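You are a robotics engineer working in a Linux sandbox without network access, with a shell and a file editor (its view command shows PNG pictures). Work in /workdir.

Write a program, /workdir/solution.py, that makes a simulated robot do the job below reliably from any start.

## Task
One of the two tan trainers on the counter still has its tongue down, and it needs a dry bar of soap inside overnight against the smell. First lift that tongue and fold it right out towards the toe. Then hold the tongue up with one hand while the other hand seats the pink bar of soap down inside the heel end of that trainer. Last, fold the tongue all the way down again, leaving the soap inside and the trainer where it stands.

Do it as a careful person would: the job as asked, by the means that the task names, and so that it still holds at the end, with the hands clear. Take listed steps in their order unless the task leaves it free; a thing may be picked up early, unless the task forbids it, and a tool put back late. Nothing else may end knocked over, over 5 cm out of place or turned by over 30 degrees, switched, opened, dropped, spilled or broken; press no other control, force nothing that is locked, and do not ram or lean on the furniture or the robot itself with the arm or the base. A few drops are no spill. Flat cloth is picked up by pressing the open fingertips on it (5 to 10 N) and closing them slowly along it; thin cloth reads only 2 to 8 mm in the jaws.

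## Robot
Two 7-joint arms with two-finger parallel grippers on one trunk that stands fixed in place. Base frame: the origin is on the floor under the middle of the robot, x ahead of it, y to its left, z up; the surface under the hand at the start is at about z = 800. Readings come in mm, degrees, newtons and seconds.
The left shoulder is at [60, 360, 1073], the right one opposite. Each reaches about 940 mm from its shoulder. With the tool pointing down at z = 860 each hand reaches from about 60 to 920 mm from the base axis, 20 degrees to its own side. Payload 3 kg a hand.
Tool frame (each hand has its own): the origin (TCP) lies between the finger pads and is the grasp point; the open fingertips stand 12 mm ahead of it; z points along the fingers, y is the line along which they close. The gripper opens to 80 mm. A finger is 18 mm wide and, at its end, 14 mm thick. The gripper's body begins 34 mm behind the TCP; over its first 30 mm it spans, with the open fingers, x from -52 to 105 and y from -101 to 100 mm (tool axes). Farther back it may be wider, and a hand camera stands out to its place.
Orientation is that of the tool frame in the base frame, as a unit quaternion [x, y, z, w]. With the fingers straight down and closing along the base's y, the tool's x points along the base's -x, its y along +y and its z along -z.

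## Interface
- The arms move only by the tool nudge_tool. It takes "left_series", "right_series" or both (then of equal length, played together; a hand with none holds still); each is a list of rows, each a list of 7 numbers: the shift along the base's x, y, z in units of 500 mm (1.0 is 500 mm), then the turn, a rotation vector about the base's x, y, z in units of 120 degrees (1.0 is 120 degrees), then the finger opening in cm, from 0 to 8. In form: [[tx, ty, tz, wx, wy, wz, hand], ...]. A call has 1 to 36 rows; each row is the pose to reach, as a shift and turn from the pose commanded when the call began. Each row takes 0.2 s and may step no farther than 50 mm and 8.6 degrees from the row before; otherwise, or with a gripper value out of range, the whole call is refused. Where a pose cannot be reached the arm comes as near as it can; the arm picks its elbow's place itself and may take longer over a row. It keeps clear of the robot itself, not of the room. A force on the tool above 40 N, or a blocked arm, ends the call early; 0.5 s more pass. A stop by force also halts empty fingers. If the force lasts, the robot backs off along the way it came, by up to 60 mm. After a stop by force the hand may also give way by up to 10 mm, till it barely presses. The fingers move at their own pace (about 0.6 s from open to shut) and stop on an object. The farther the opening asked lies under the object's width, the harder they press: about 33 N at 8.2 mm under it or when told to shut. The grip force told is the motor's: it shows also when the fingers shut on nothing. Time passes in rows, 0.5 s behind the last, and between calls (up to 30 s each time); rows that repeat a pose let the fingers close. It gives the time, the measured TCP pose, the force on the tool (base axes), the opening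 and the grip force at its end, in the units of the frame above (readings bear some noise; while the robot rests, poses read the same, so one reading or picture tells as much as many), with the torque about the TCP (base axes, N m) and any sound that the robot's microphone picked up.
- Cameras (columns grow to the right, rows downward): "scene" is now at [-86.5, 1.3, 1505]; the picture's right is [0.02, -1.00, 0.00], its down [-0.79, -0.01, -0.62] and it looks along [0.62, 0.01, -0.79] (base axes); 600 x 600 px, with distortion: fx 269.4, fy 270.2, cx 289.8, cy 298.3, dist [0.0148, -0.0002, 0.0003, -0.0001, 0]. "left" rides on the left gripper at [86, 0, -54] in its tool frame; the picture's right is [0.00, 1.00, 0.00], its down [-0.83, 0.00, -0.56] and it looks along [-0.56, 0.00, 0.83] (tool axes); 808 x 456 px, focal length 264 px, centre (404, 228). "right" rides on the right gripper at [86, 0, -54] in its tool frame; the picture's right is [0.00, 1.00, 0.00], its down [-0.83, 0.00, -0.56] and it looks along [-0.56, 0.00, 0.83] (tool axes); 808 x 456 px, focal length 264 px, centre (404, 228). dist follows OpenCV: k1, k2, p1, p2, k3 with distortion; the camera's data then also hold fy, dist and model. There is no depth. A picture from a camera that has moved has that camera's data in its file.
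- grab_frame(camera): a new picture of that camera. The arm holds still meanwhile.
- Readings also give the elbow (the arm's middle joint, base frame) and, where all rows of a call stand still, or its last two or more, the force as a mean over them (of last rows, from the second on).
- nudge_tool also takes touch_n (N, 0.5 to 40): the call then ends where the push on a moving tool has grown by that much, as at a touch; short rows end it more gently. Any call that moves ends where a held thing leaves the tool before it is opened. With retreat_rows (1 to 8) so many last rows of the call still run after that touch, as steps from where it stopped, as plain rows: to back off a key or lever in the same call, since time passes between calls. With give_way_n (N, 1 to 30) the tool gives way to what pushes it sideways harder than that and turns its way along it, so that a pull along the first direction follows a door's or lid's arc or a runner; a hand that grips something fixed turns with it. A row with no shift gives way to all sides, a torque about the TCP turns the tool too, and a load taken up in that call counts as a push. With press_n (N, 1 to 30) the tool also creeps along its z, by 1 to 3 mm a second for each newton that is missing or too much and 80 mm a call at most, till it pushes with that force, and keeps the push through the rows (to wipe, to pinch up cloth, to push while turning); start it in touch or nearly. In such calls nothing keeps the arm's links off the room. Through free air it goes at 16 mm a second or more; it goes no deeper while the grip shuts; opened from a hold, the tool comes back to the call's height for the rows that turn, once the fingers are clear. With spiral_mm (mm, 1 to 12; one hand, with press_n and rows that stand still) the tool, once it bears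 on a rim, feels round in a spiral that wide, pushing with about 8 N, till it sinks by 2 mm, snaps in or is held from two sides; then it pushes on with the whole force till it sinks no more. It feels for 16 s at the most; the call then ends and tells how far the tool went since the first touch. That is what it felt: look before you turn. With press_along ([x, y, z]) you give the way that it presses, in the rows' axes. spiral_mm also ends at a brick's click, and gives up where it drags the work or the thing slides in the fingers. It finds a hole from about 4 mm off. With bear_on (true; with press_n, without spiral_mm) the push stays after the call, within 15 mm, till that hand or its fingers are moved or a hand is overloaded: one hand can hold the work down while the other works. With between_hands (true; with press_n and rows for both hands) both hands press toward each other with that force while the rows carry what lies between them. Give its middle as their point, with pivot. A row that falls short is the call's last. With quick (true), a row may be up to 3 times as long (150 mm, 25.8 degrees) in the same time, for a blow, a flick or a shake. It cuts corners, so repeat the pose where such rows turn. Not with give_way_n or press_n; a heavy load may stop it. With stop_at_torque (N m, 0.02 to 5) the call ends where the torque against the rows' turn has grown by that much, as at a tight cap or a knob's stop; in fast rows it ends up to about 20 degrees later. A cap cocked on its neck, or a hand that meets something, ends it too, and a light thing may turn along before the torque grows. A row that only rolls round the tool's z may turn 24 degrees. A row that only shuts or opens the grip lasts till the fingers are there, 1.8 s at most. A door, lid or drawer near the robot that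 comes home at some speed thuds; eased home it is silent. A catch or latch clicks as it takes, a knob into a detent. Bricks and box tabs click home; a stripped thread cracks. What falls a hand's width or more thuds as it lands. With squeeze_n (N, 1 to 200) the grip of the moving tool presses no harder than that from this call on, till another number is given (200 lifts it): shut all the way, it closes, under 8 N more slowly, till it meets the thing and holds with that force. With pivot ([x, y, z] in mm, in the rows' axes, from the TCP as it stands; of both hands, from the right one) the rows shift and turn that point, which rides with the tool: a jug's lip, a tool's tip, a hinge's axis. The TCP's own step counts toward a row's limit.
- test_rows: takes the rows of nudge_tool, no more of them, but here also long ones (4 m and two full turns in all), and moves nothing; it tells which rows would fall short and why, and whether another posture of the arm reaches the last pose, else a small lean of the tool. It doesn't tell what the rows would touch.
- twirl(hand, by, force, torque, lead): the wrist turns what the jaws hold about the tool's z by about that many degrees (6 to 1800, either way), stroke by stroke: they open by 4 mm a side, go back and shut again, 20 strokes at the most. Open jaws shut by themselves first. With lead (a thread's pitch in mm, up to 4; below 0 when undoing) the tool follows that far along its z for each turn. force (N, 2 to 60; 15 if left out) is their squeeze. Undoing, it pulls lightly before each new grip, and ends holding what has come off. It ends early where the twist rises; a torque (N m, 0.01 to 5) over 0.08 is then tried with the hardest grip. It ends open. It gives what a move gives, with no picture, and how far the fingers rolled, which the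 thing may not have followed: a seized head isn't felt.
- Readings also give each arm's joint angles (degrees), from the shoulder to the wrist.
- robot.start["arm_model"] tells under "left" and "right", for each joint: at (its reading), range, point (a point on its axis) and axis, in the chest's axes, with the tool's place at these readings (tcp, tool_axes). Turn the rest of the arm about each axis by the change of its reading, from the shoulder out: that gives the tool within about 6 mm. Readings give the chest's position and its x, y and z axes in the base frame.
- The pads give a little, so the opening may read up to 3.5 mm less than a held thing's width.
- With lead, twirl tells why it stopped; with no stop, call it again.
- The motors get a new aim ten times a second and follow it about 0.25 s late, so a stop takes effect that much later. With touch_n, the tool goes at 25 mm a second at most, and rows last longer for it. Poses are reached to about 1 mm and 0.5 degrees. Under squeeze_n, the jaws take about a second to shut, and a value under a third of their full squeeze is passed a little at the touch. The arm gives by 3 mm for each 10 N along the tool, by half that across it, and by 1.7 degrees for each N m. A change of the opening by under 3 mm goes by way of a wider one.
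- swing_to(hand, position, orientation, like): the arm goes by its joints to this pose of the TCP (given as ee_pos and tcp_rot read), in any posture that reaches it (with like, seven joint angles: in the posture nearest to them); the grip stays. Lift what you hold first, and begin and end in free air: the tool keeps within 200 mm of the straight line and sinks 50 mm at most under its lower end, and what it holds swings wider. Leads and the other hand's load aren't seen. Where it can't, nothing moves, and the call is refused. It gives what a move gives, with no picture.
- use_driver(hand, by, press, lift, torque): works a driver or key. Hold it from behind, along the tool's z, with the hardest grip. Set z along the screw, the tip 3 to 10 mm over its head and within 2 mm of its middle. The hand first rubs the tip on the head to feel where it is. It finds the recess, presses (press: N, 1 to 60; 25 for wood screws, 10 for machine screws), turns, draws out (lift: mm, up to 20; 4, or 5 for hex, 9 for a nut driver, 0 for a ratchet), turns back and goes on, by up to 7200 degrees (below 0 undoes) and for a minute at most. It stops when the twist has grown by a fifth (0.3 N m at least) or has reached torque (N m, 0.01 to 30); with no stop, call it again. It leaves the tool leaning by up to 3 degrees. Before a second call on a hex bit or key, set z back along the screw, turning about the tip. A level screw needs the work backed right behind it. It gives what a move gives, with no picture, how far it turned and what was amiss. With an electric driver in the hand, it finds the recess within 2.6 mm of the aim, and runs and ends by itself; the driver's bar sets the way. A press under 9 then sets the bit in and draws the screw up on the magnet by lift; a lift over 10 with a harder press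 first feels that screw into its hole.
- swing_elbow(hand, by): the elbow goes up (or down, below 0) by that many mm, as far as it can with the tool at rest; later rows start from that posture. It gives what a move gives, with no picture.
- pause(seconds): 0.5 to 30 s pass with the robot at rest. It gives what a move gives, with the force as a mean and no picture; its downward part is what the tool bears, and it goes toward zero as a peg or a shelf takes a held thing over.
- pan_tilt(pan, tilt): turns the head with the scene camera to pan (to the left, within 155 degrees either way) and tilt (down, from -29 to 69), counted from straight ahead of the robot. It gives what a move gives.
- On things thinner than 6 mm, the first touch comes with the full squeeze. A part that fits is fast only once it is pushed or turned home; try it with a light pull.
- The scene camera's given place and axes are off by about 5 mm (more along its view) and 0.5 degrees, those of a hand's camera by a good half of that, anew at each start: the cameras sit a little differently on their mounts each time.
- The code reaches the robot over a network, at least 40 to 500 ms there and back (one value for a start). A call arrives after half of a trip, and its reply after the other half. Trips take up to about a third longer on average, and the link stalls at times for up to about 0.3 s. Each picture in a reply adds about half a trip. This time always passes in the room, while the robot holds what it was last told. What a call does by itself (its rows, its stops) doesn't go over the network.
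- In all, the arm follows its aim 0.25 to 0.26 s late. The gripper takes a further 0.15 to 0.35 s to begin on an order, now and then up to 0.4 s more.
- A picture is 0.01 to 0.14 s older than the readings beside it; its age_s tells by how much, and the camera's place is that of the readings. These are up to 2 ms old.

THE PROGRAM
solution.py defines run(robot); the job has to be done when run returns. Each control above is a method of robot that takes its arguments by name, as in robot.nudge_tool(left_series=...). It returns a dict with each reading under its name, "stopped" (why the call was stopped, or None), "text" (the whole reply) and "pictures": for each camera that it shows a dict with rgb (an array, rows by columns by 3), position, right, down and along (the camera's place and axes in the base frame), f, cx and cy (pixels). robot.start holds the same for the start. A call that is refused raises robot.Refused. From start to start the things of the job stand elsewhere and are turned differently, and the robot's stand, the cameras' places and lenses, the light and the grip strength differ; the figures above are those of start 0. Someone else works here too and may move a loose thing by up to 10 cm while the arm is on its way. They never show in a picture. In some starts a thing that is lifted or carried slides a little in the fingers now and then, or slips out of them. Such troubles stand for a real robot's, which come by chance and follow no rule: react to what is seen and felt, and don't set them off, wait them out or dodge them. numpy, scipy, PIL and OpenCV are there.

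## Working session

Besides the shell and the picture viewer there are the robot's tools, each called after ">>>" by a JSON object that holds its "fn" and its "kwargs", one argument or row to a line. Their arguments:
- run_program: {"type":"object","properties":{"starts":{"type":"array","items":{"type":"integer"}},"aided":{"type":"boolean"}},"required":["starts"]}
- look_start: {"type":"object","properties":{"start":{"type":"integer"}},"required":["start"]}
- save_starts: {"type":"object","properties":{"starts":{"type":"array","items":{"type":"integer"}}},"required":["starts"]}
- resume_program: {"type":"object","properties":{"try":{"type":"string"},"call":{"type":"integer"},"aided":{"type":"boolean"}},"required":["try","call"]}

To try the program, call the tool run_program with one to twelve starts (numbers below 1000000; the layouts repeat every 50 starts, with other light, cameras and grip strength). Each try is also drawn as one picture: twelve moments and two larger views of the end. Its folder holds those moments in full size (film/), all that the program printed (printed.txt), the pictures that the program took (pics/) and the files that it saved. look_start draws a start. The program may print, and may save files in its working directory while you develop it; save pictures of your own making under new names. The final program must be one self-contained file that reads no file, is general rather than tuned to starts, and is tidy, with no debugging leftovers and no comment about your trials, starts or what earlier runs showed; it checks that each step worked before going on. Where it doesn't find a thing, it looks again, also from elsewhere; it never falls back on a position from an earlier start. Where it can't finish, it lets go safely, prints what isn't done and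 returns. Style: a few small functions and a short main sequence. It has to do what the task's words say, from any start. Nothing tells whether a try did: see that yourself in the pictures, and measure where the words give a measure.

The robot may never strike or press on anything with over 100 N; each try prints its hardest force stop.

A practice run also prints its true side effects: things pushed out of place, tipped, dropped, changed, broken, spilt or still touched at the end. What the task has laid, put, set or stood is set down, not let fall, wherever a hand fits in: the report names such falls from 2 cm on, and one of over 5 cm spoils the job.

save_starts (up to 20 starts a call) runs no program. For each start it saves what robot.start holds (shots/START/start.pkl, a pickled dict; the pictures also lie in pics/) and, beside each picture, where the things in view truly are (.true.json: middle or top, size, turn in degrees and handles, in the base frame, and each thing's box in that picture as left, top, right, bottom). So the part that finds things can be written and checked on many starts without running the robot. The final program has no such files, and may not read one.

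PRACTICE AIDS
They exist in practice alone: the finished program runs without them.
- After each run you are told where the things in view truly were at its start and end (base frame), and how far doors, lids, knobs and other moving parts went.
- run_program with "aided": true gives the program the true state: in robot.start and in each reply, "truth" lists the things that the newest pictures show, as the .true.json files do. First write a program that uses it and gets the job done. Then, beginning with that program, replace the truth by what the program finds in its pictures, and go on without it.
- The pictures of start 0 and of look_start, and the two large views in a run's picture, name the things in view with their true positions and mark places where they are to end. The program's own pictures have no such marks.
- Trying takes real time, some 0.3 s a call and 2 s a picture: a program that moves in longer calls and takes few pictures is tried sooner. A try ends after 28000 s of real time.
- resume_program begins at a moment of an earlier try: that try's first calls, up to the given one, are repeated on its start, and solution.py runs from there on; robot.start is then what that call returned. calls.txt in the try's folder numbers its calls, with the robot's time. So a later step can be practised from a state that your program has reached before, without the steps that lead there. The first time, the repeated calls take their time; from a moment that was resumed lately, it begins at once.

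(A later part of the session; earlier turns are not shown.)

```bash
cd /workdir && wc -l src/*.py && cat src/a_geometry.py src/c_hand.py
```

```text
   90 src/a_geometry.py
  211 src/b_vision.py
   93 src/c_hand.py
  120 src/d_tongue.py
  218 src/e_soap.py
   13 src/f_main.py
  745 total
"""Fold a trainer's tongue out, seat the bar of soap in its heel and fold the tongue back.

The trainer's collar is too narrow for fingers that hold the bar across its width. So the left
hand picks the bar up and passes it to the right hand, which takes it across its thickness,
stands it on edge on the footbed and tips it flat there. Lengths are in mm, angles in degrees.
"""
import itertools

import cv2
import numpy as np
from scipy.optimize import least_squares
from scipy.spatial.transform import Rotation


class Failed(Exception):
    """A step did not work and cannot be made to."""


# ---------------------------------------------------------------- geometry

class Pose:
    """A place and a rotation. Poses chain with *, and calling one maps points."""

    def __init__(self, place=(0, 0, 0), rotation=None):
        self.place = np.array(place, float)
        self.rotation = Rotation.identity() if rotation is None else rotation

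    def __mul__(self, other):
        return Pose(self(other.place), self.rotation * other.rotation)

    def __call__(self, points):
        return np.asarray(points, float) @ self.rotation.as_matrix().T + self.place

    @property
    def yaw(self):
        x, y, _ = self.rotation.apply((1, 0, 0))
        return np.degrees(np.arctan2(y, x))

    def inverse(self):
        return Pose(-self.rotation.inv().apply(self.place), self.rotation.inv())

    def raised(self, height):
        return Pose(self.place + (0, 0, height), self.rotation)


def at(x, y, z):
    return Pose((x, y, z))


def turn(axes, *angles):
    return Pose(rotation=Rotation.from_euler(axes, angles if len(axes) > 1 else angles[0], degrees=True))


def tool(x, y, z, tilt=0, roll=0):
    """A hand pointing down, its top leaning back by tilt and to the right by roll."""
    return at(x, y, z) * turn('XY', roll, 180 - tilt)


def standing(x, y, yaw):
    return at(x, y, 0) * turn('z', yaw)


def stood(points, stands):
    """The points as they lie for each (x, y, yaw) of stands."""
    x, y, yaw = np.asarray(stands, float).T[..., None]
    cos, sin = np.cos(np.radians(yaw)), np.sin(np.radians(yaw))
    u, v, z = points.T
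    return np.stack([x + cos * u - sin * v, y + sin * u + cos * v, z + 0 * x], axis=-1)


def grid(*axes):
    return np.array(list(itertools.product(*axes)), float)



def near(a, b, distance, angle):
    return (np.linalg.norm(a.place - b.place) < distance
            and np.degrees((a.rotation * b.rotation.inv()).magnitude()) < angle)


def way(corners, step):
    """Poses along straight lines through the corners, at most step mm and 7 degrees apart."""
    poses = []
    for a, b in zip(corners, corners[1:]):
        shift, spin = b.place - a.place, (b.rotation * a.rotation.inv()).as_rotvec()
        count = 1 + int(max(np.linalg.norm(shift) / step, np.degrees(np.linalg.norm(spin)) / 7))
        poses += [Pose(a.place + shift * part, Rotation.from_rotvec(spin * part) * a.rotation)
                  for part in np.arange(1, count + 1) / count]
    return poses


# ---------------------------------------------------------------- moving

class Hand:
    """One arm with its gripper and camera. Both hands share the newest readings."""

    def __init__(self, robot, side, readings):
        self.robot, self.side, self.readings = robot, side, readings
        self.opening = 80
        self.correction = camera_correction(Picture(readings['pictures'][side]), self.pose, self.width)

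    @property
    def pose(self):
        return Pose(self.readings[self.side + '_ee_pos'], Rotation.from_quat(self.readings[self.side + '_tcp_rot']))

    @property
    def width(self):
        return self.readings[self.side + '_gripper_width']

    @property
    def force(self):
        return np.array(self.readings[self.side + '_wrist_force'])

    def look(self):
        self.readings.update(self.robot.grab_frame(camera=self.side))
        return Picture(self.readings['pictures'][self.side], self.correction)

    def wait(self, seconds):
        self.readings.update(self.robot.pause(seconds=seconds))

    def series(self, poses):
        here = self.pose
        rows = [[*(pose.place - here.place) / 500,
                 *(pose.rotation * here.rotation.inv()).as_rotvec(degrees=True) / 120, self.opening / 10]
                for pose in poses]
        return {self.side + '_series': np.array(rows).tolist()}

    def reaches(self, *goals):
        return 'every row is in reach' in self.robot.test_rows(**self.series(goals))['text']

    def go(self, *goals, step=36, **options):
        """Moves through the goals; says whether the hand arrived."""
        poses = way([self.pose, *goals], step)
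        for first in range(0, len(poses), 36):
            some = poses[first:first + 36]
            self.readings.update(self.robot.nudge_tool(**self.series(some), **options))
            if self.readings['stopped'] or not ('press_n' in options or near(self.pose, some[-1], 8, 3)):
                return False
        return True

    def move(self, *goals, **options):
        if not self.go(*goals, **options):
            raise Failed(f'the {self.side} hand could not get where it had to go')

    def feel(self, goal, force=4):
        """Moves gently until something is touched; says whether the way was free."""
        self.wait(.5)
        free = self.force
        for _ in range(5):
            before = self.pose
            if self.go(goal, step=4, touch_n=force):
                return True
            self.wait(.5)
            if np.linalg.norm(self.force - free) > .75 * force or near(self.pose, before, 1.5, 1):
                break
        return False

    def set_opening(self, opening, squeeze=200):
        """Opens or shuts the fingers and gives the width at which they stop."""
        self.opening = opening
        self.go(self.pose, squeeze_n=squeeze)
        self.wait(1)
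        return self.width

    def lift_elbow(self):
        self.readings.update(self.robot.swing_elbow(hand=self.side, by=300))

    def park(self):
        here = self.pose
        self.go(here.raised(max(0, 1040 - here.place[2])))
        self.opening = 80
        self.move(tool(380, 420 if self.side == 'left' else -340, 1130))
        self.lift_elbow()


def survey(robot, left, right):
    """Pictures of the counter from the head and from the parked hands, one at a time."""
    for pan in (0, -20, 20):
        robot.pan_tilt(pan=pan, tilt=50)
        yield Picture(robot.grab_frame(camera='scene')['pictures']['scene'])
        if pan == 0:
            yield right.look()
            yield left.look()
```

```bash
cd /workdir && cat src/d_tongue.py src/e_soap.py src/f_main.py
```

```text
# ---------------------------------------------------------------- the tongue

LEFT_SHOULDER = np.array([60, 360, 1073])
VIEW = tool(-100, 0, 1020, tilt=-8)
RIGHT_OUT, HELD_UP = 159, 151


def find_trainer(pictures):
    for picture in pictures:
        shoe = spot_trainer(picture)
        if shoe:
            return shoe
    raise Failed('no trainer with its tongue down is in sight')


def inspect_trainer(left, shoe):
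    """Looks from above until the trainer is where it was expected; gives its pose and the tongue's angle."""
    view = VIEW
    for _ in range(5):
        left.move(shoe * view)
        found = fit_trainer(left.look(), shoe)
        if found and view is VIEW and near(found[0], shoe, 15, 6):
            return found
        shoe, view = (found[0], VIEW) if found else (shoe, at(-50, 0, 90) * VIEW)
    raise Failed('the trainer cannot be made out from above')


def stretch(pose):
    """The distance from the left shoulder to the wrist for this pose of the hand."""
    x, y, z = (pose * at(0, 0, -207)).inverse()(LEFT_SHOULDER)
    return np.hypot(np.hypot(x, y) - 88, z)


def upright(poses):
    """The first of these poses that the left arm reaches with a little to spare."""
    return min(poses, key=lambda pose: max(stretch(pose), 711))


def tongue_grip(shoe, angle, roll=0):
    """The left hand's pose for a pinch across the tongue's widest part."""
    spot = (HINGE * turn('y', angle + 15))((-90, 0, 0))
    tilts = range(-6, 40) if roll else np.arange(max(0, angle - 90) / 4, 40)
    return upright(shoe * tool(*spot, tilt, roll) * at(0, 0, 0 if roll else -3) for tilt in tilts)


def clear_of(grip):
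    return upright(grip * turn('y', -tilt) * at(0, 0, -50) for tilt in range(20))


def holds_tongue(left):
    return 58 < left.width < 74


def pinch_tongue(left, grip):
    left.move(clear_of(grip))
    if left.feel(grip):
        left.set_opening(0, squeeze=6)
    return holds_tongue(left) and left.opening == 0


def release_tongue(left):
    left.set_opening(80)
    left.go(clear_of(left.pose))


def fold_tongue(left, shoe, angle, *stops):
    """Pinches the tongue, leads it round its hinge to each stop in turn, and looks at what came of it."""
    if pinch_tongue(left, tongue_grip(shoe, angle)):
        for stop in stops:
            while angle != stop and holds_tongue(left):
                leg = np.clip(stop, angle - 30, angle + 30)
                left.go(*[tongue_grip(shoe, a) for a in np.linspace(angle, leg, 6)[1:]])
                angle = leg
    release_tongue(left)
    return inspect_trainer(left, shoe)


def open_tongue(left, shoe):
    shoe, angle = inspect_trainer(left, shoe)
    for _ in range(3):
        shoe, angle = fold_tongue(left, shoe, angle, RIGHT_OUT, HELD_UP)
        if angle > HELD_UP - 8:
            return shoe
    raise Failed('the tongue does not fold out')


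def hold_tongue(left, shoe):
    """Takes hold of the open tongue, leaning left to leave the other arm room over the heel."""
    for _ in range(3):
        shoe, angle = inspect_trainer(left, shoe)
        left.lift_elbow()
        if angle < HELD_UP - 15:
            shoe = open_tongue(left, shoe)
        elif pinch_tongue(left, tongue_grip(shoe, angle, roll=-15)):
            return shoe
        else:
            release_tongue(left)
    raise Failed('the open tongue cannot be held')


def press_tongue(left, shoe):
    left.opening = 12
    left.move(shoe * tool(-85, 0, 955))
    left.feel(shoe * tool(-85, 0, 918), force=3)
    left.move(shoe * tool(-85, 0, 955))
    left.opening = 80
    return inspect_trainer(left, shoe)


def close_tongue(left, shoe):
    shoe, angle = inspect_trainer(left, shoe)
    for _ in range(3):
        if angle > 10:
            shoe, angle = fold_tongue(left, shoe, angle, 0)
        if angle <= 10:
            shoe, angle = press_tongue(left, shoe)
        if angle <= 2:
            return shoe
    raise Failed('the tongue does not stay down')

# ---------------------------------------------------------------- fetching the soap

# The two grips in the soap's frame.
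WIDTH_GRIP = tool(25, 0, 1, tilt=-20) * at(0, 0, -3)
THICKNESS_GRIP = turn('x', 90) * tool(0, 0, 13, tilt=33) * at(0, 0, -3)
HAND_CORNERS = np.vstack([grid((-22, 22), np.linspace(-102, 102, 7), [-34]), [(-52, 0, -38), (105, 0, -42)]])


def holds_soap(hand):
    narrowest, widest = (42, 58) if hand.side == 'left' else (22, 34)
    return hand.opening == 0 and narrowest < hand.width < widest


def check_grip(hand):
    if not holds_soap(hand):
        raise Failed(f'the soap slipped from the {hand.side} hand')


def free_spot(shoe):
    """A place on the counter well to the right of the heel."""
    return at(430, shoe(COLLAR.place)[1] - 210, 0)


def find_soap(pictures):
    for picture in pictures:
        soap = soap_on_counter(picture)
        if soap:
            return soap
    raise Failed('the soap is not in sight on the counter')


def from_trainers(shoe, points):
    """The level offsets of points from the strip in which the pair of trainers stands."""
    local = shoe.inverse()(points)[..., :2]
    return local - np.clip(local, (-160, 0), (40, 130))


def pick_grip(left, soap, shoe):
    """A grip on one end of the soap that is in reach and clear of the trainers, or None."""
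    for end in sorted((soap, soap * turn('z', 180)), key=lambda pose: abs(pose.yaw)):
        grip = end * WIDTH_GRIP
        clear = np.linalg.norm(from_trainers(shoe, grip(HAND_CORNERS)), axis=1).min() > 64
        if abs(end.yaw) < 110 and clear and stretch(grip.raised(140)) < 711 and left.reaches(grip.raised(140), grip):
            return grip
    return None


def drag_soap(right, soap, shoe):
    """Slides the soap under the fingertips to where the left hand can take it."""
    away = from_trainers(shoe, soap.place)
    facing = turn('z', shoe.yaw + np.clip(np.degrees(np.arctan2(-away[1], -away[0])), 0, 90))
    right.move(at(*soap.place) * facing * tool(-20, 0, 170))
    soap = soap_on_counter(right.look()) or soap
    top = at(*soap.place) * facing * tool(-3, 0, 30, tilt=30)
    right.opening = 12
    right.move(top.raised(110), top.raised(45))
    if not right.feel(top.raised(-8)):
        goal = Pose(shoe((-290, -160, top.place[2])), top.rotation)
        right.go(Pose(top.place + facing((-30, 0, 0)), top.rotation), goal, step=8, press_n=6, press_along=[0, 0, -1])
    right.park()


def pick_soap(robot, left, right, shoe):
    """The left hand takes the soap across its width, once a close look shows it where it was expected."""
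    soap = None
    for _ in range(8):
        if soap is None:
            left.park()
            soap = find_soap(survey(robot, left, right))
        grip = pick_grip(left, soap, shoe)
        seen = None
        if grip:
            left.move(grip.raised(180), grip.raised(130))
            seen = soap_on_counter(left.look())
            closer = seen and pick_grip(left, seen, shoe)
            if closer and near(closer, grip, 25, 12):
                left.move(closer.raised(40))
                if left.feel(closer):
                    left.set_opening(0)
                if holds_soap(left):
                    return
                left.set_opening(80)
                left.move(closer.raised(130))
                seen = soap_on_counter(left.look())
        if seen is None:
            left.park()
            drag_soap(right, find_soap(survey(robot, left, right)), shoe)
        soap = seen
    raise Failed('the soap cannot be picked up')


def hand_over(left, right, shoe):
    """The right hand takes the soap from the left; says whether its lettered face was up."""
    meeting = free_spot(shoe) * at(0, 0, 905) * turn('ZX', 50, -45)
    left.move(left.pose.raised(90), meeting * WIDTH_GRIP, step=20)
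    check_grip(left)
    right.opening = 46
    right.move(meeting * THICKNESS_GRIP * at(0, 0, -150), meeting * THICKNESS_GRIP * at(0, 0, -60))
    pictures = left.look(), right.look()
    check_grip(left)
    soap, misfit = fit_soap(pictures, left.pose * WIDTH_GRIP.inverse(), (8, 2, 5, 3, 20, 3))
    right.move(soap * THICKNESS_GRIP * at(0, 0, -50))
    if misfit > 4 or not right.feel(soap * THICKNESS_GRIP):
        raise Failed('the right hand cannot get round the soap')
    right.set_opening(0)
    check_grip(right)
    left.set_opening(66)
    left.move(left.pose * at(0, 0, -80))
    left.opening = 80
    left.move(left.pose.raised(80))
    return shows_lettering(pictures[0], soap)


# ---------------------------------------------------------------- seating the soap

def in_collar(shoe, u, z, aside=0):
    """The right hand's pose with its fingers passing through the collar, leaning away from the left arm."""
    return shoe * tool(u, COLLAR.place[1] + aside + .12 * (904 - z), z, tilt=17, roll=7)


def over_rim(shoe, u, v):
    return shoe * tool(u, v, 975, tilt=20, roll=18)


def lower_soap(right, shoe):
    """Stands the soap on edge on the footbed and lets go of it there."""
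    right.move(free_spot(shoe) * tool(0, 0, 960, tilt=20, roll=18), over_rim(shoe, -150, -120), step=20)
    for shift in (0, -4, 4):
        soap, _ = fit_soap([right.look()], right.pose * THICKNESS_GRIP.inverse(), (8, 8, 1, 3, 2, 15))
        check_grip(right)
        held = right.pose.inverse() * soap
        ahead = (in_collar(Pose(), 0, 0) * held).place[0]
        u = np.clip(-142 - ahead, -144, -137) + shift
        right.move(over_rim(shoe, u, -8), step=15)
        check_grip(right)
        right.feel(in_collar(shoe, u, 950))
        right.feel(in_collar(shoe, u, 876))
        check_grip(right)
        if (right.pose * held)(SOAP_SKIN)[:, 2].min() < FOOTBED + 8:
            right.set_opening(35)
            right.move(right.pose * at(0, 0, -40), step=10)
            return
        right.move(in_collar(shoe, u, 950), over_rim(shoe, u, -8), step=10)
    raise Failed('the soap does not go down into the heel')


def lay_flat(right, shoe, side):
    """Wipes across the soap's upper edge, away from that side, until the soap is felt to lie flat."""
    right.opening = 4
    right.move(in_collar(shoe, -142, 925))
    for _ in range(5):
        right.feel(in_collar(shoe, -142, 872), force=3)
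        flat = right.pose.place[2] < 887
        right.move(in_collar(shoe, -142, 925), step=10)
        if flat:
            return
        right.move(in_collar(shoe, -142, 922, 17 * side))
        right.feel(in_collar(shoe, -142, 885, 17 * side), force=3)
        right.go(in_collar(shoe, -142, right.pose.place[2], -18 * side), step=1.5, press_n=4)
        right.move(right.pose.raised(10), in_collar(shoe, -142, 925), step=10)
    raise Failed('the soap does not lie flat in the heel')


def set_down(hand, shoe):
    spot = free_spot(shoe) * SOAP_LYING
    grip = spot * WIDTH_GRIP if hand.side == 'left' else spot.raised(14) * turn('x', -90) * THICKNESS_GRIP
    hand.go(grip.raised(max(60, hand.pose.place[2] - grip.place[2])), grip.raised(40), step=20)
    hand.feel(grip.raised(-8))
    hand.set_opening(hand.width + 16)
    hand.go(hand.pose * at(0, 0, -50))


def let_go(left, right, shoe):
    """Frees both hands, wherever they are, and parks them. Soap that is still held is set down."""
    right.wait(.5)
    if holds_soap(left) and holds_soap(right):
        right.set_opening(46)
    if near(right.pose, in_collar(shoe, -142, 925), 70, 20):
        right.go(in_collar(shoe, -142, 950), over_rim(shoe, -142, -8), over_rim(shoe, -150, -200), step=15)
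    elif not holds_soap(right):
        right.go(right.pose * at(0, 0, -70))
    if holds_soap(left):
        right.park()
        set_down(left, shoe)
    elif holds_tongue(left):
        release_tongue(left)
    left.park()
    if holds_soap(right):
        set_down(right, shoe)
    right.park()


def seat_soap(robot, left, right, shoe):
    """Brings the soap into the heel while the tongue is held up, starting afresh if something goes wrong."""
    inside, face_up = False, True
    for _ in range(5):
        try:
            if not inside:
                pick_soap(robot, left, right, shoe)
                face_up = hand_over(left, right, shoe)
                right.move(free_spot(shoe) * tool(0, 0, 895, tilt=20, roll=18), step=20)
            shoe = hold_tongue(left, shoe)
            if inside:
                right.move(over_rim(shoe, -150, -200), over_rim(shoe, -142, -8))
            else:
                lower_soap(right, shoe)
            lay_flat(right, shoe, 1 if face_up else -1)
            done = True
        except Failed as trouble:
            print(f'Starting again with the soap: {trouble}.')
            done = False
        let_go(left, right, shoe)
        shoe, _ = inspect_trainer(left, shoe)
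        inside = soap_in_heel(left.look(), shoe)
        if done and inside:
            return shoe
    raise Failed('the soap does not get into the heel')

# ---------------------------------------------------------------- the job

def run(robot):
    readings = dict(robot.start)
    left, right = Hand(robot, 'left', readings), Hand(robot, 'right', readings)
    left.park()
    right.park()
    shoe = open_tongue(left, find_trainer(survey(robot, left, right)))
    shoe = seat_soap(robot, left, right, shoe)
    shoe = close_tongue(left, shoe)
    print(soap_in_heel(left.look(), shoe))
    left.park()
```

```bash
cd /workdir && cat src/b_vision.py; cat dev/debug.py dev/tr.sh build.sh dev/r1.py
```

```text
# ---------------------------------------------------------------- what the things look like

COUNTER, FOOTBED = 800, 836

# The trainer's frame: x towards the toe, y to the left, the origin under the tongue's hinge.
HINGE = at(0, 0, 888)
COLLAR = at(-140, -3, 0)
# Outlines run with their brighter side to the left.
COLLAR_LINES = [
    [(-173, -28.5, 897), (-191.6, -16.7, 909), (-197.3, -10.7, 919), (-199.6, -1.9, 920),
     (-196.8, 6.1, 918.5), (-190.4, 12.2, 908), (-174, 22.4, 898.6)],
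    [(-198, -26, 906), (-206, -15, 917.6), (-209, -1.3, 922.7), (-204, 13.7, 921), (-192.3, 24.3, 913.8)],
    [(-110, -30.3, 904.6), (-126, -38.5, 906.3)], [(-126.3, 32.7, 906.3), (-110, 24.6, 904.6)]]
TONGUE_LINES = [
    [(-107.5, 22.7, 909.6), (-110.4, 16.1, 911), (-110.3, -16.4, 910.7), (-106.6, -27.9, 910.4)],
    [(-98, -32.1, 910), (-76, -34.5, 904.5), (-51.3, -31.5, 904.4), (-38.7, -29.3, 905), (-10, -25.7, 892)],
    [(-10, 25.5, 892.4), (-31.4, 28.7, 901.7), (-46.3, 31.2, 904.6), (-85.5, 33.4, 910.8), (-98, 32, 911)]]
# With the tongue lifted, the gap between the eyelets and the label under the tongue show instead.
GAP_LINES = [
    [(-24.1, -21.3, 889.6), (-40.5, -22, 894.3), (-65.6, -27.4, 898.4), (-95, -27.9, 900.4), (-107.6, -29.4, 904.6)],
    [(-108.4, 24.9, 902.2), (-94.7, 22.1, 900.2), (-63.7, 21.9, 893.6), (-36, 17.6, 886.4), (-23.7, 17.3, 888.4)]]
LABEL_LINE = [(-77.5, -7.6, 904.2), (-98.3, -6.9, 906.6), (-98.8, 19.6, 905.8), (-78, 19.4, 903.8), (-77.5, -7.6, 904.2)]
# Spots on and round one half of a trainer with its tongue down, each with its brightness.
TRAINER_SHADES = np.array([
    (-95, 0, 914, .8), (-95, 20, 913, .7), (-70, 0, 911, .7), (-70, 20, 910, .7), (-45, 0, 905, .7),
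    (-45, 18, 904, .7), (-22, 10, 897, .7), (-122, 0, 905, .2), (-122, 16, 905, .2), (-145, 0, 905, .2),
    (-145, 20, 905, .2), (-168, 8, 905, .3), (-140, 46, 908, .8), (-162, 37, 903, .5), (-122, 35, 906, .6),
    (-10, 34, 875, .5), (-45, 42, 870, .4), (-208, 0, 890, .6), (-212, 0, 858, .3), (-208, 20, 860, .3),
    (-220, 0, 820, .7), (-212, 26, 820, .7), (-250, 0, 800, .8), (-245, 40, 800, .8), (-215, 66, 800, .8)])
# One finger pad of a shut hand, in the tool's frame.
PAD_LINE = np.array([(7.7, 3, 11.2), (7.8, 9.6, 11.2), (9.4, 8.9, -4.1), (-11.4, 7.1, -5.7), (-11.6, .5, -5.8)])


def rounded_box(half, corner, edge):
    round_, up = grid(np.linspace(.01, 6.23, 72), np.linspace(-1.5, 1.5, 16)).T
    radius = corner - edge + edge * np.cos(up)
    return np.column_stack([np.sign(np.cos(round_)) * (half[0] - corner) + radius * np.cos(round_),
                            np.sign(np.sin(round_)) * (half[1] - corner) + radius * np.sin(round_),
                            np.sign(up) * (half[2] - edge) + edge * np.sin(up)])


# The soap's frame: x along its length, z through its thickness, the origin in its middle.
SOAP_SKIN = rounded_box((43.5, 27.5, 14.5), 23, 10)
SOAP_LYING = at(0, 0, COUNTER + 15)


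# ---------------------------------------------------------------- seeing

class Picture:
    def __init__(self, data, correction=Pose()):
        self.rgb = data['rgb'].astype(np.float32)
        grey = self.rgb.mean(axis=2)
        self.grey = grey / np.percentile(grey, 85)
        self.blurred = {}
        axes = np.column_stack([data['right'], data['down'], data['along']])
        self.camera = Pose(data['position'], Rotation.from_matrix(axes)) * correction
        self.focal = np.array([data['f'], data.get('fy', data['f'])])
        self.centre = np.array([data['cx'], data['cy']])
        self.bend = data['dist'][0] if 'dist' in data else 0

    def project(self, points):
        local = self.camera.inverse()(points)
        flat = local[..., :2] / np.maximum(local[..., 2:], 1)
        return self.centre + self.focal * flat * (1 + self.bend * (flat ** 2).sum(-1, keepdims=True))

    def onto_level(self, pixels, height):
        rays = self.camera.rotation.apply(np.c_[(pixels - self.centre) / self.focal, np.ones(len(pixels))])
        return self.camera.place + rays * (height - self.camera.place[2]) / np.minimum(rays[:, 2:], -.01)

    def shade(self, pixels, blur):
        if blur not in self.blurred:
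            self.blurred[blur] = cv2.GaussianBlur(self.grey, (0, 0), blur)
        return cv2.remap(self.blurred[blur], pixels.astype(np.float32), None, cv2.INTER_LINEAR,
                         borderMode=cv2.BORDER_REPLICATE)

    def contrast(self, ends, width):
        """How much brighter the picture is on the left of each set of line pieces than on the right."""
        first, last = np.split(self.project(ends), 2, axis=-2)
        across = (last - first)[..., ::-1] * (1, -1)
        across *= width / np.maximum(np.linalg.norm(across, axis=-1, keepdims=True), 1e-6)
        middle = (first + last) / 2
        return np.tanh(2 * (self.shade(middle + across, .7 * width) - self.shade(middle - across, .7 * width))).mean(-1)


def pieces(lines, length):
    """Cuts lines into short pieces; gives all their first ends, then all their last ends."""
    cuts = [np.linspace(a, b, 2 + int(np.linalg.norm(np.subtract(b, a)) / length))
            for line in lines for a, b in zip(line, line[1:])]
    return np.vstack([cut[:-1] for cut in cuts] + [cut[1:] for cut in cuts])


def climb(score, best, step):
    """Looks for the best three numbers on finer and finer grids, with sharper and sharper edges."""
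    for scale, width in ((1, 4), (.5, 2.5), (.2, 1.5), (.08, 1.2)):
        tried = best + scale * np.array(step) * grid(*[range(-4, 5)] * 3)
        scores = score(tried, width)
        best = tried[scores.argmax()]
    return best, scores.max()


def camera_correction(picture, hand, opening):
    """The shift of a hand's camera on its mount, from where the finger pads appear."""
    pad = PAD_LINE + (0, opening / 2, 0)
    ends = hand(pieces([pad, pad[::-1] * (1, -1, 1)], 1.5))
    shift, score = climb(lambda tried, width: picture.contrast(ends - tried[:, None], width), np.zeros(3), (2, 2, 2))
    return Pose(picture.camera.rotation.inv().apply(shift)) if score > .2 else Pose()


def spot_trainer(picture):
    """Roughly where a trainer stands with its tongue down, or None."""
    spots = np.vstack([TRAINER_SHADES, TRAINER_SHADES[TRAINER_SHADES[:, 1] > 0] * (1, -1, 1, 1)])
    wanted = spots[:, 3] - spots[:, 3].mean()
    stands = grid(range(480, 920, 8), range(-250, 350, 8), range(-48, 61, 6))
    scores = []
    for some in np.array_split(stands, 8):
        seen = picture.shade(picture.project(stood(spots[:, :3], some)), 1.2)
        seen -= seen.mean(axis=1, keepdims=True)
        scores += list(seen @ wanted / np.linalg.norm(wanted) / np.sqrt((seen ** 2).sum(axis=1) + .1))
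    return standing(*stands[np.argmax(scores)]) if max(scores) > .84 else None


def tongue_angle(picture, shoe):
    """How far the tongue is folded out: from its label if that shows, else from its upper face."""
    def best(lines, angles):
        ends = HINGE.inverse()(pieces(lines, 4))
        scores = picture.contrast(np.array([(shoe * HINGE * turn('y', a))(ends) for a in angles]), 1.5)
        return angles[scores.argmax()], scores.max()

    angle, score = best([LABEL_LINE], range(45, 164))
    return angle if score > .4 else best(TONGUE_LINES, range(-2, 45))[0]


def fit_trainer(picture, guess):
    """The pose of the trainer that stands within 110 mm of the guess and its tongue's angle, or None."""
    def fit(lines, start):
        ends = pieces(lines, 4) - COLLAR.place
        best, score = climb(lambda tried, width: picture.contrast(frame(stood(ends, tried)), width), start, (2, 2, 1.5))
        return best, frame * standing(*best) * COLLAR.inverse(), score

    frame = guess * COLLAR
    stands = grid(range(-108, 109, 4), range(-108, 109, 4), range(-24, 25, 6))
    stands = stands[np.hypot(stands[:, 0], stands[:, 1]) < 110]
    scores = picture.contrast(frame(stood(pieces(COLLAR_LINES, 10) - COLLAR.place, stands)), 4)
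    stand, shoe, _ = fit(COLLAR_LINES, stands[scores.argmax()])
    angle = tongue_angle(picture, shoe)
    _, shoe, score = fit(COLLAR_LINES + (TONGUE_LINES if angle < 5 else GAP_LINES if angle >= 45 else []), stand)
    return (shoe, tongue_angle(picture, shoe)) if score > .22 else None


def pink_outline(picture):
    """The outline of the largest soap-pink patch, or None."""
    colour = cv2.GaussianBlur(picture.rgb, (0, 0), .8) + 8
    grey = colour.mean(axis=2)
    low, high = np.percentile(grey, (60, 90))
    tint = np.log(colour / np.median(colour[(grey >= low) & (grey <= high)], axis=0))
    red, blue = tint[..., 0] - tint[..., 1], tint[..., 2] - tint[..., 1]
    pink = (red > .18) & (red < .7) & (blue > .1 * red) & (blue < .7 * red)
    outlines = cv2.findContours(pink.astype(np.uint8), cv2.RETR_EXTERNAL, cv2.CHAIN_APPROX_NONE)[0]
    outline = max(outlines, key=cv2.contourArea, default=None)
    return None if outline is None or cv2.contourArea(outline) < 80 else outline[:, 0].astype(float)


def fit_soap(pictures, guess, doubt):
    """The soap's pose and the misfit in pixels. Doubt is how far each shift and turn of the guess may be off."""
    ways = np.array([(np.cos(a), np.sin(a)) for a in np.radians(range(0, 360, 10))]).T
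    outlines = [pink_outline(picture) for picture in pictures]
    if any(outline is None for outline in outlines):
        return guess, np.inf
    extents = [(outline @ ways).max(axis=0) + .3 for outline in outlines]

    def pose(change):
        change = change * doubt
        return guess * Pose(change[:3], Rotation.from_rotvec(np.radians(change[3:])))

    def misfit(change):
        skin = pose(change)(SOAP_SKIN)
        return np.concatenate([(p.project(skin) @ ways).max(axis=0) - e for p, e in zip(pictures, extents)])

    best = least_squares(lambda change: np.r_[misfit(change), 1.5 * change], np.zeros(6), loss='soft_l1').x
    return pose(best), np.median(np.abs(misfit(best)))


def soap_on_counter(picture):
    """The pose of the soap if it is seen whole and lying on the counter, else None."""
    outline = pink_outline(picture)
    if outline is None:
        return None
    flat = picture.onto_level(outline, SOAP_LYING.place[2])[:, :2]
    along = np.linalg.svd(flat - flat.mean(axis=0), full_matrices=False)[2][0]
    guess = standing(*flat.mean(axis=0), np.degrees(np.arctan2(along[1], along[0]))) * SOAP_LYING
    soap, misfit = fit_soap([picture], guess, (30, 30, 0, 0, 0, 60))
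    return soap if misfit < 3 else None


def shows_lettering(picture, soap):
    """Whether the face of the soap that looks along its z bears the lettering."""
    face = grid(np.arange(-12, 12, .25), np.arange(-22, 22, .25), [15]).reshape(96, -1, 3)[..., [1, 0, 2]]
    pixels = picture.project(soap(face))
    grain = picture.shade(pixels, 1) / picture.shade(pixels, 5) - 1
    strips = np.sqrt((grain ** 2).reshape(12, -1).mean(axis=1))
    print('strips', (strips * 1000).round())
    return strips.max() > 1.8 * np.sort(strips)[2]


def soap_in_heel(picture, shoe):
    outline = pink_outline(picture)
    if outline is None:
        return False
    u, v, _ = shoe.inverse()(picture.onto_level(outline, FOOTBED + 20)).mean(axis=0)
    return -190 < u < -105 and abs(v) < 30


# ---- development tracing
np.set_printoptions(suppress=True, linewidth=200, precision=1)
_S = {}
def _log(t):
    with open('trace.txt', 'a') as f: f.write(t + '\n')
def _thing(name):
    for t in _S['readings'].get('truth', []):
        if t['name'] == name: return t
def _pp(p):
    return None if p is None else f"{p.place.round(1).tolist()} yaw {p.yaw:.1f}"
def _loc(p):
    return (_S['shoe'].inverse()(p) if 'shoe' in _S else np.array(p)).round(1).tolist()
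def _truth():
    s, g = _thing('bar of soap'), _thing('right shoe tongue')
    return (f" | soap {_loc(s['centre'])} y{s['yaw']:.0f} t{s['tilt']} z{s['foot_top_z']}" if s else '') + (f" tongue {g['now']} {_loc(g['pivot'])[:2]}" if g else '')
def _wrap(name, show, owner=None):
    f = getattr(owner, name) if owner else globals()[name]
    def g(*a, **k):
        try: r = f(*a, **k)
        except Exception as e:
            _log(f"  {name} RAISED {type(e).__name__} {e}"); raise
        t = show(r, *a, **k)
        if t is not None: _log(f"{_S['readings']['t']:5.0f} {name} {t}")
        return r
    setattr(owner, name, g) if owner else globals().__setitem__(name, g)
_init = Hand.__init__
def _i(self, robot, side, readings):
    _S['readings'] = readings; _S[side] = self; _init(self, robot, side, readings)
Hand.__init__ = _i
def _ft(r, p, g):
    if r: _S['shoe'] = r[0]
    return (f"{_pp(r[0])} angle {r[1]}" if r else 'None') + _truth()
_wrap('fit_trainer', _ft)
def _fs(r, ps, g, d):
    e = g.inverse() * r[0]
    return f"{_loc(r[0].place)} yaw {r[0].yaw:.0f} misfit {r[1]:.1f} vs guess {e.place} {e.rotation.as_rotvec(degrees=True)}" + _truth()
_wrap('fit_soap', _fs)
_wrap('feel', lambda r, h, goal, **k: f"{h.side} {r} at {_loc(h.pose.place)} off {h.pose.place - goal.place} F {h.force} w {h.width}" + _truth(), Hand)
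_wrap('set_opening', lambda r, h, o, **k: f"{h.side} {o} -> {r}" if o == 0 else None, Hand)
_wrap('go', lambda r, h, *g, **k: (f"{h.side} {r} at {_loc(h.pose.place)} goal {_loc(g[-1].place)} rot {np.degrees((h.pose.rotation * g[-1].rotation.inv()).magnitude()):.1f} F {h.force} w {h.width} stop {h.readings['stopped']} {'' if h.readings['stopped'] or r else h.readings['text'][:200]}" + _truth()) if (not r and 'touch_n' not in k) or 'press_n' in k else None, Hand)
_wrap('pick_grip', lambda r, l, s, sh: None if r else 'None for ' + _pp(s))

for _n in ('pick_soap', 'hand_over', 'hold_tongue', 'lower_soap', 'lay_flat', 'drag_soap', 'close_tongue', 'open_tongue'): _wrap(_n, lambda r, *a, **k: 'done' + _truth())
_wrap('lift_elbow', lambda r, h: f"{h.side} {h.readings[h.side + '_elbow']} {np.round(h.readings[h.side + '_joint angles']).astype(int).tolist()} {h.readings['stopped']}", Hand)
for _n in ('let_go', 'set_down'): _wrap(_n, lambda r, *a, **k: 'done' + _truth())
_wrap('shows_lettering', lambda r, *a: str(r) + _truth())
#!/bin/sh
# tr.sh run_start [pattern]
grep -E "${2:-.}" /workdir/runs/$1/trace.txt | sed -e 's/ tongue [-0-9.]* \[.*\]$//' -e 's/ z\[[0-9., ]*\]//' -e 's/\.0\b//g' -e 's/ F \[[^]]*\]//' -e 's/  */ /g' | cut -c1-${3:-190}
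#!/bin/sh
# build.sh [debug]
cd /workdir; cat src/*.py > solution.py; [ "$1" = debug ] && cat dev/debug.py >> solution.py; python -m py_compile solution.py && echo built

def hands(robot):
    R = dict(robot.start); out = []
    for side in ('left', 'right'):
        h = Hand.__new__(Hand); h.robot, h.side, h.readings = robot, side, R; h.correction = Pose()
        h.opening = 80 if h.width > 75 else 0; out.append(h)
    _S['readings'] = R
    return out
```

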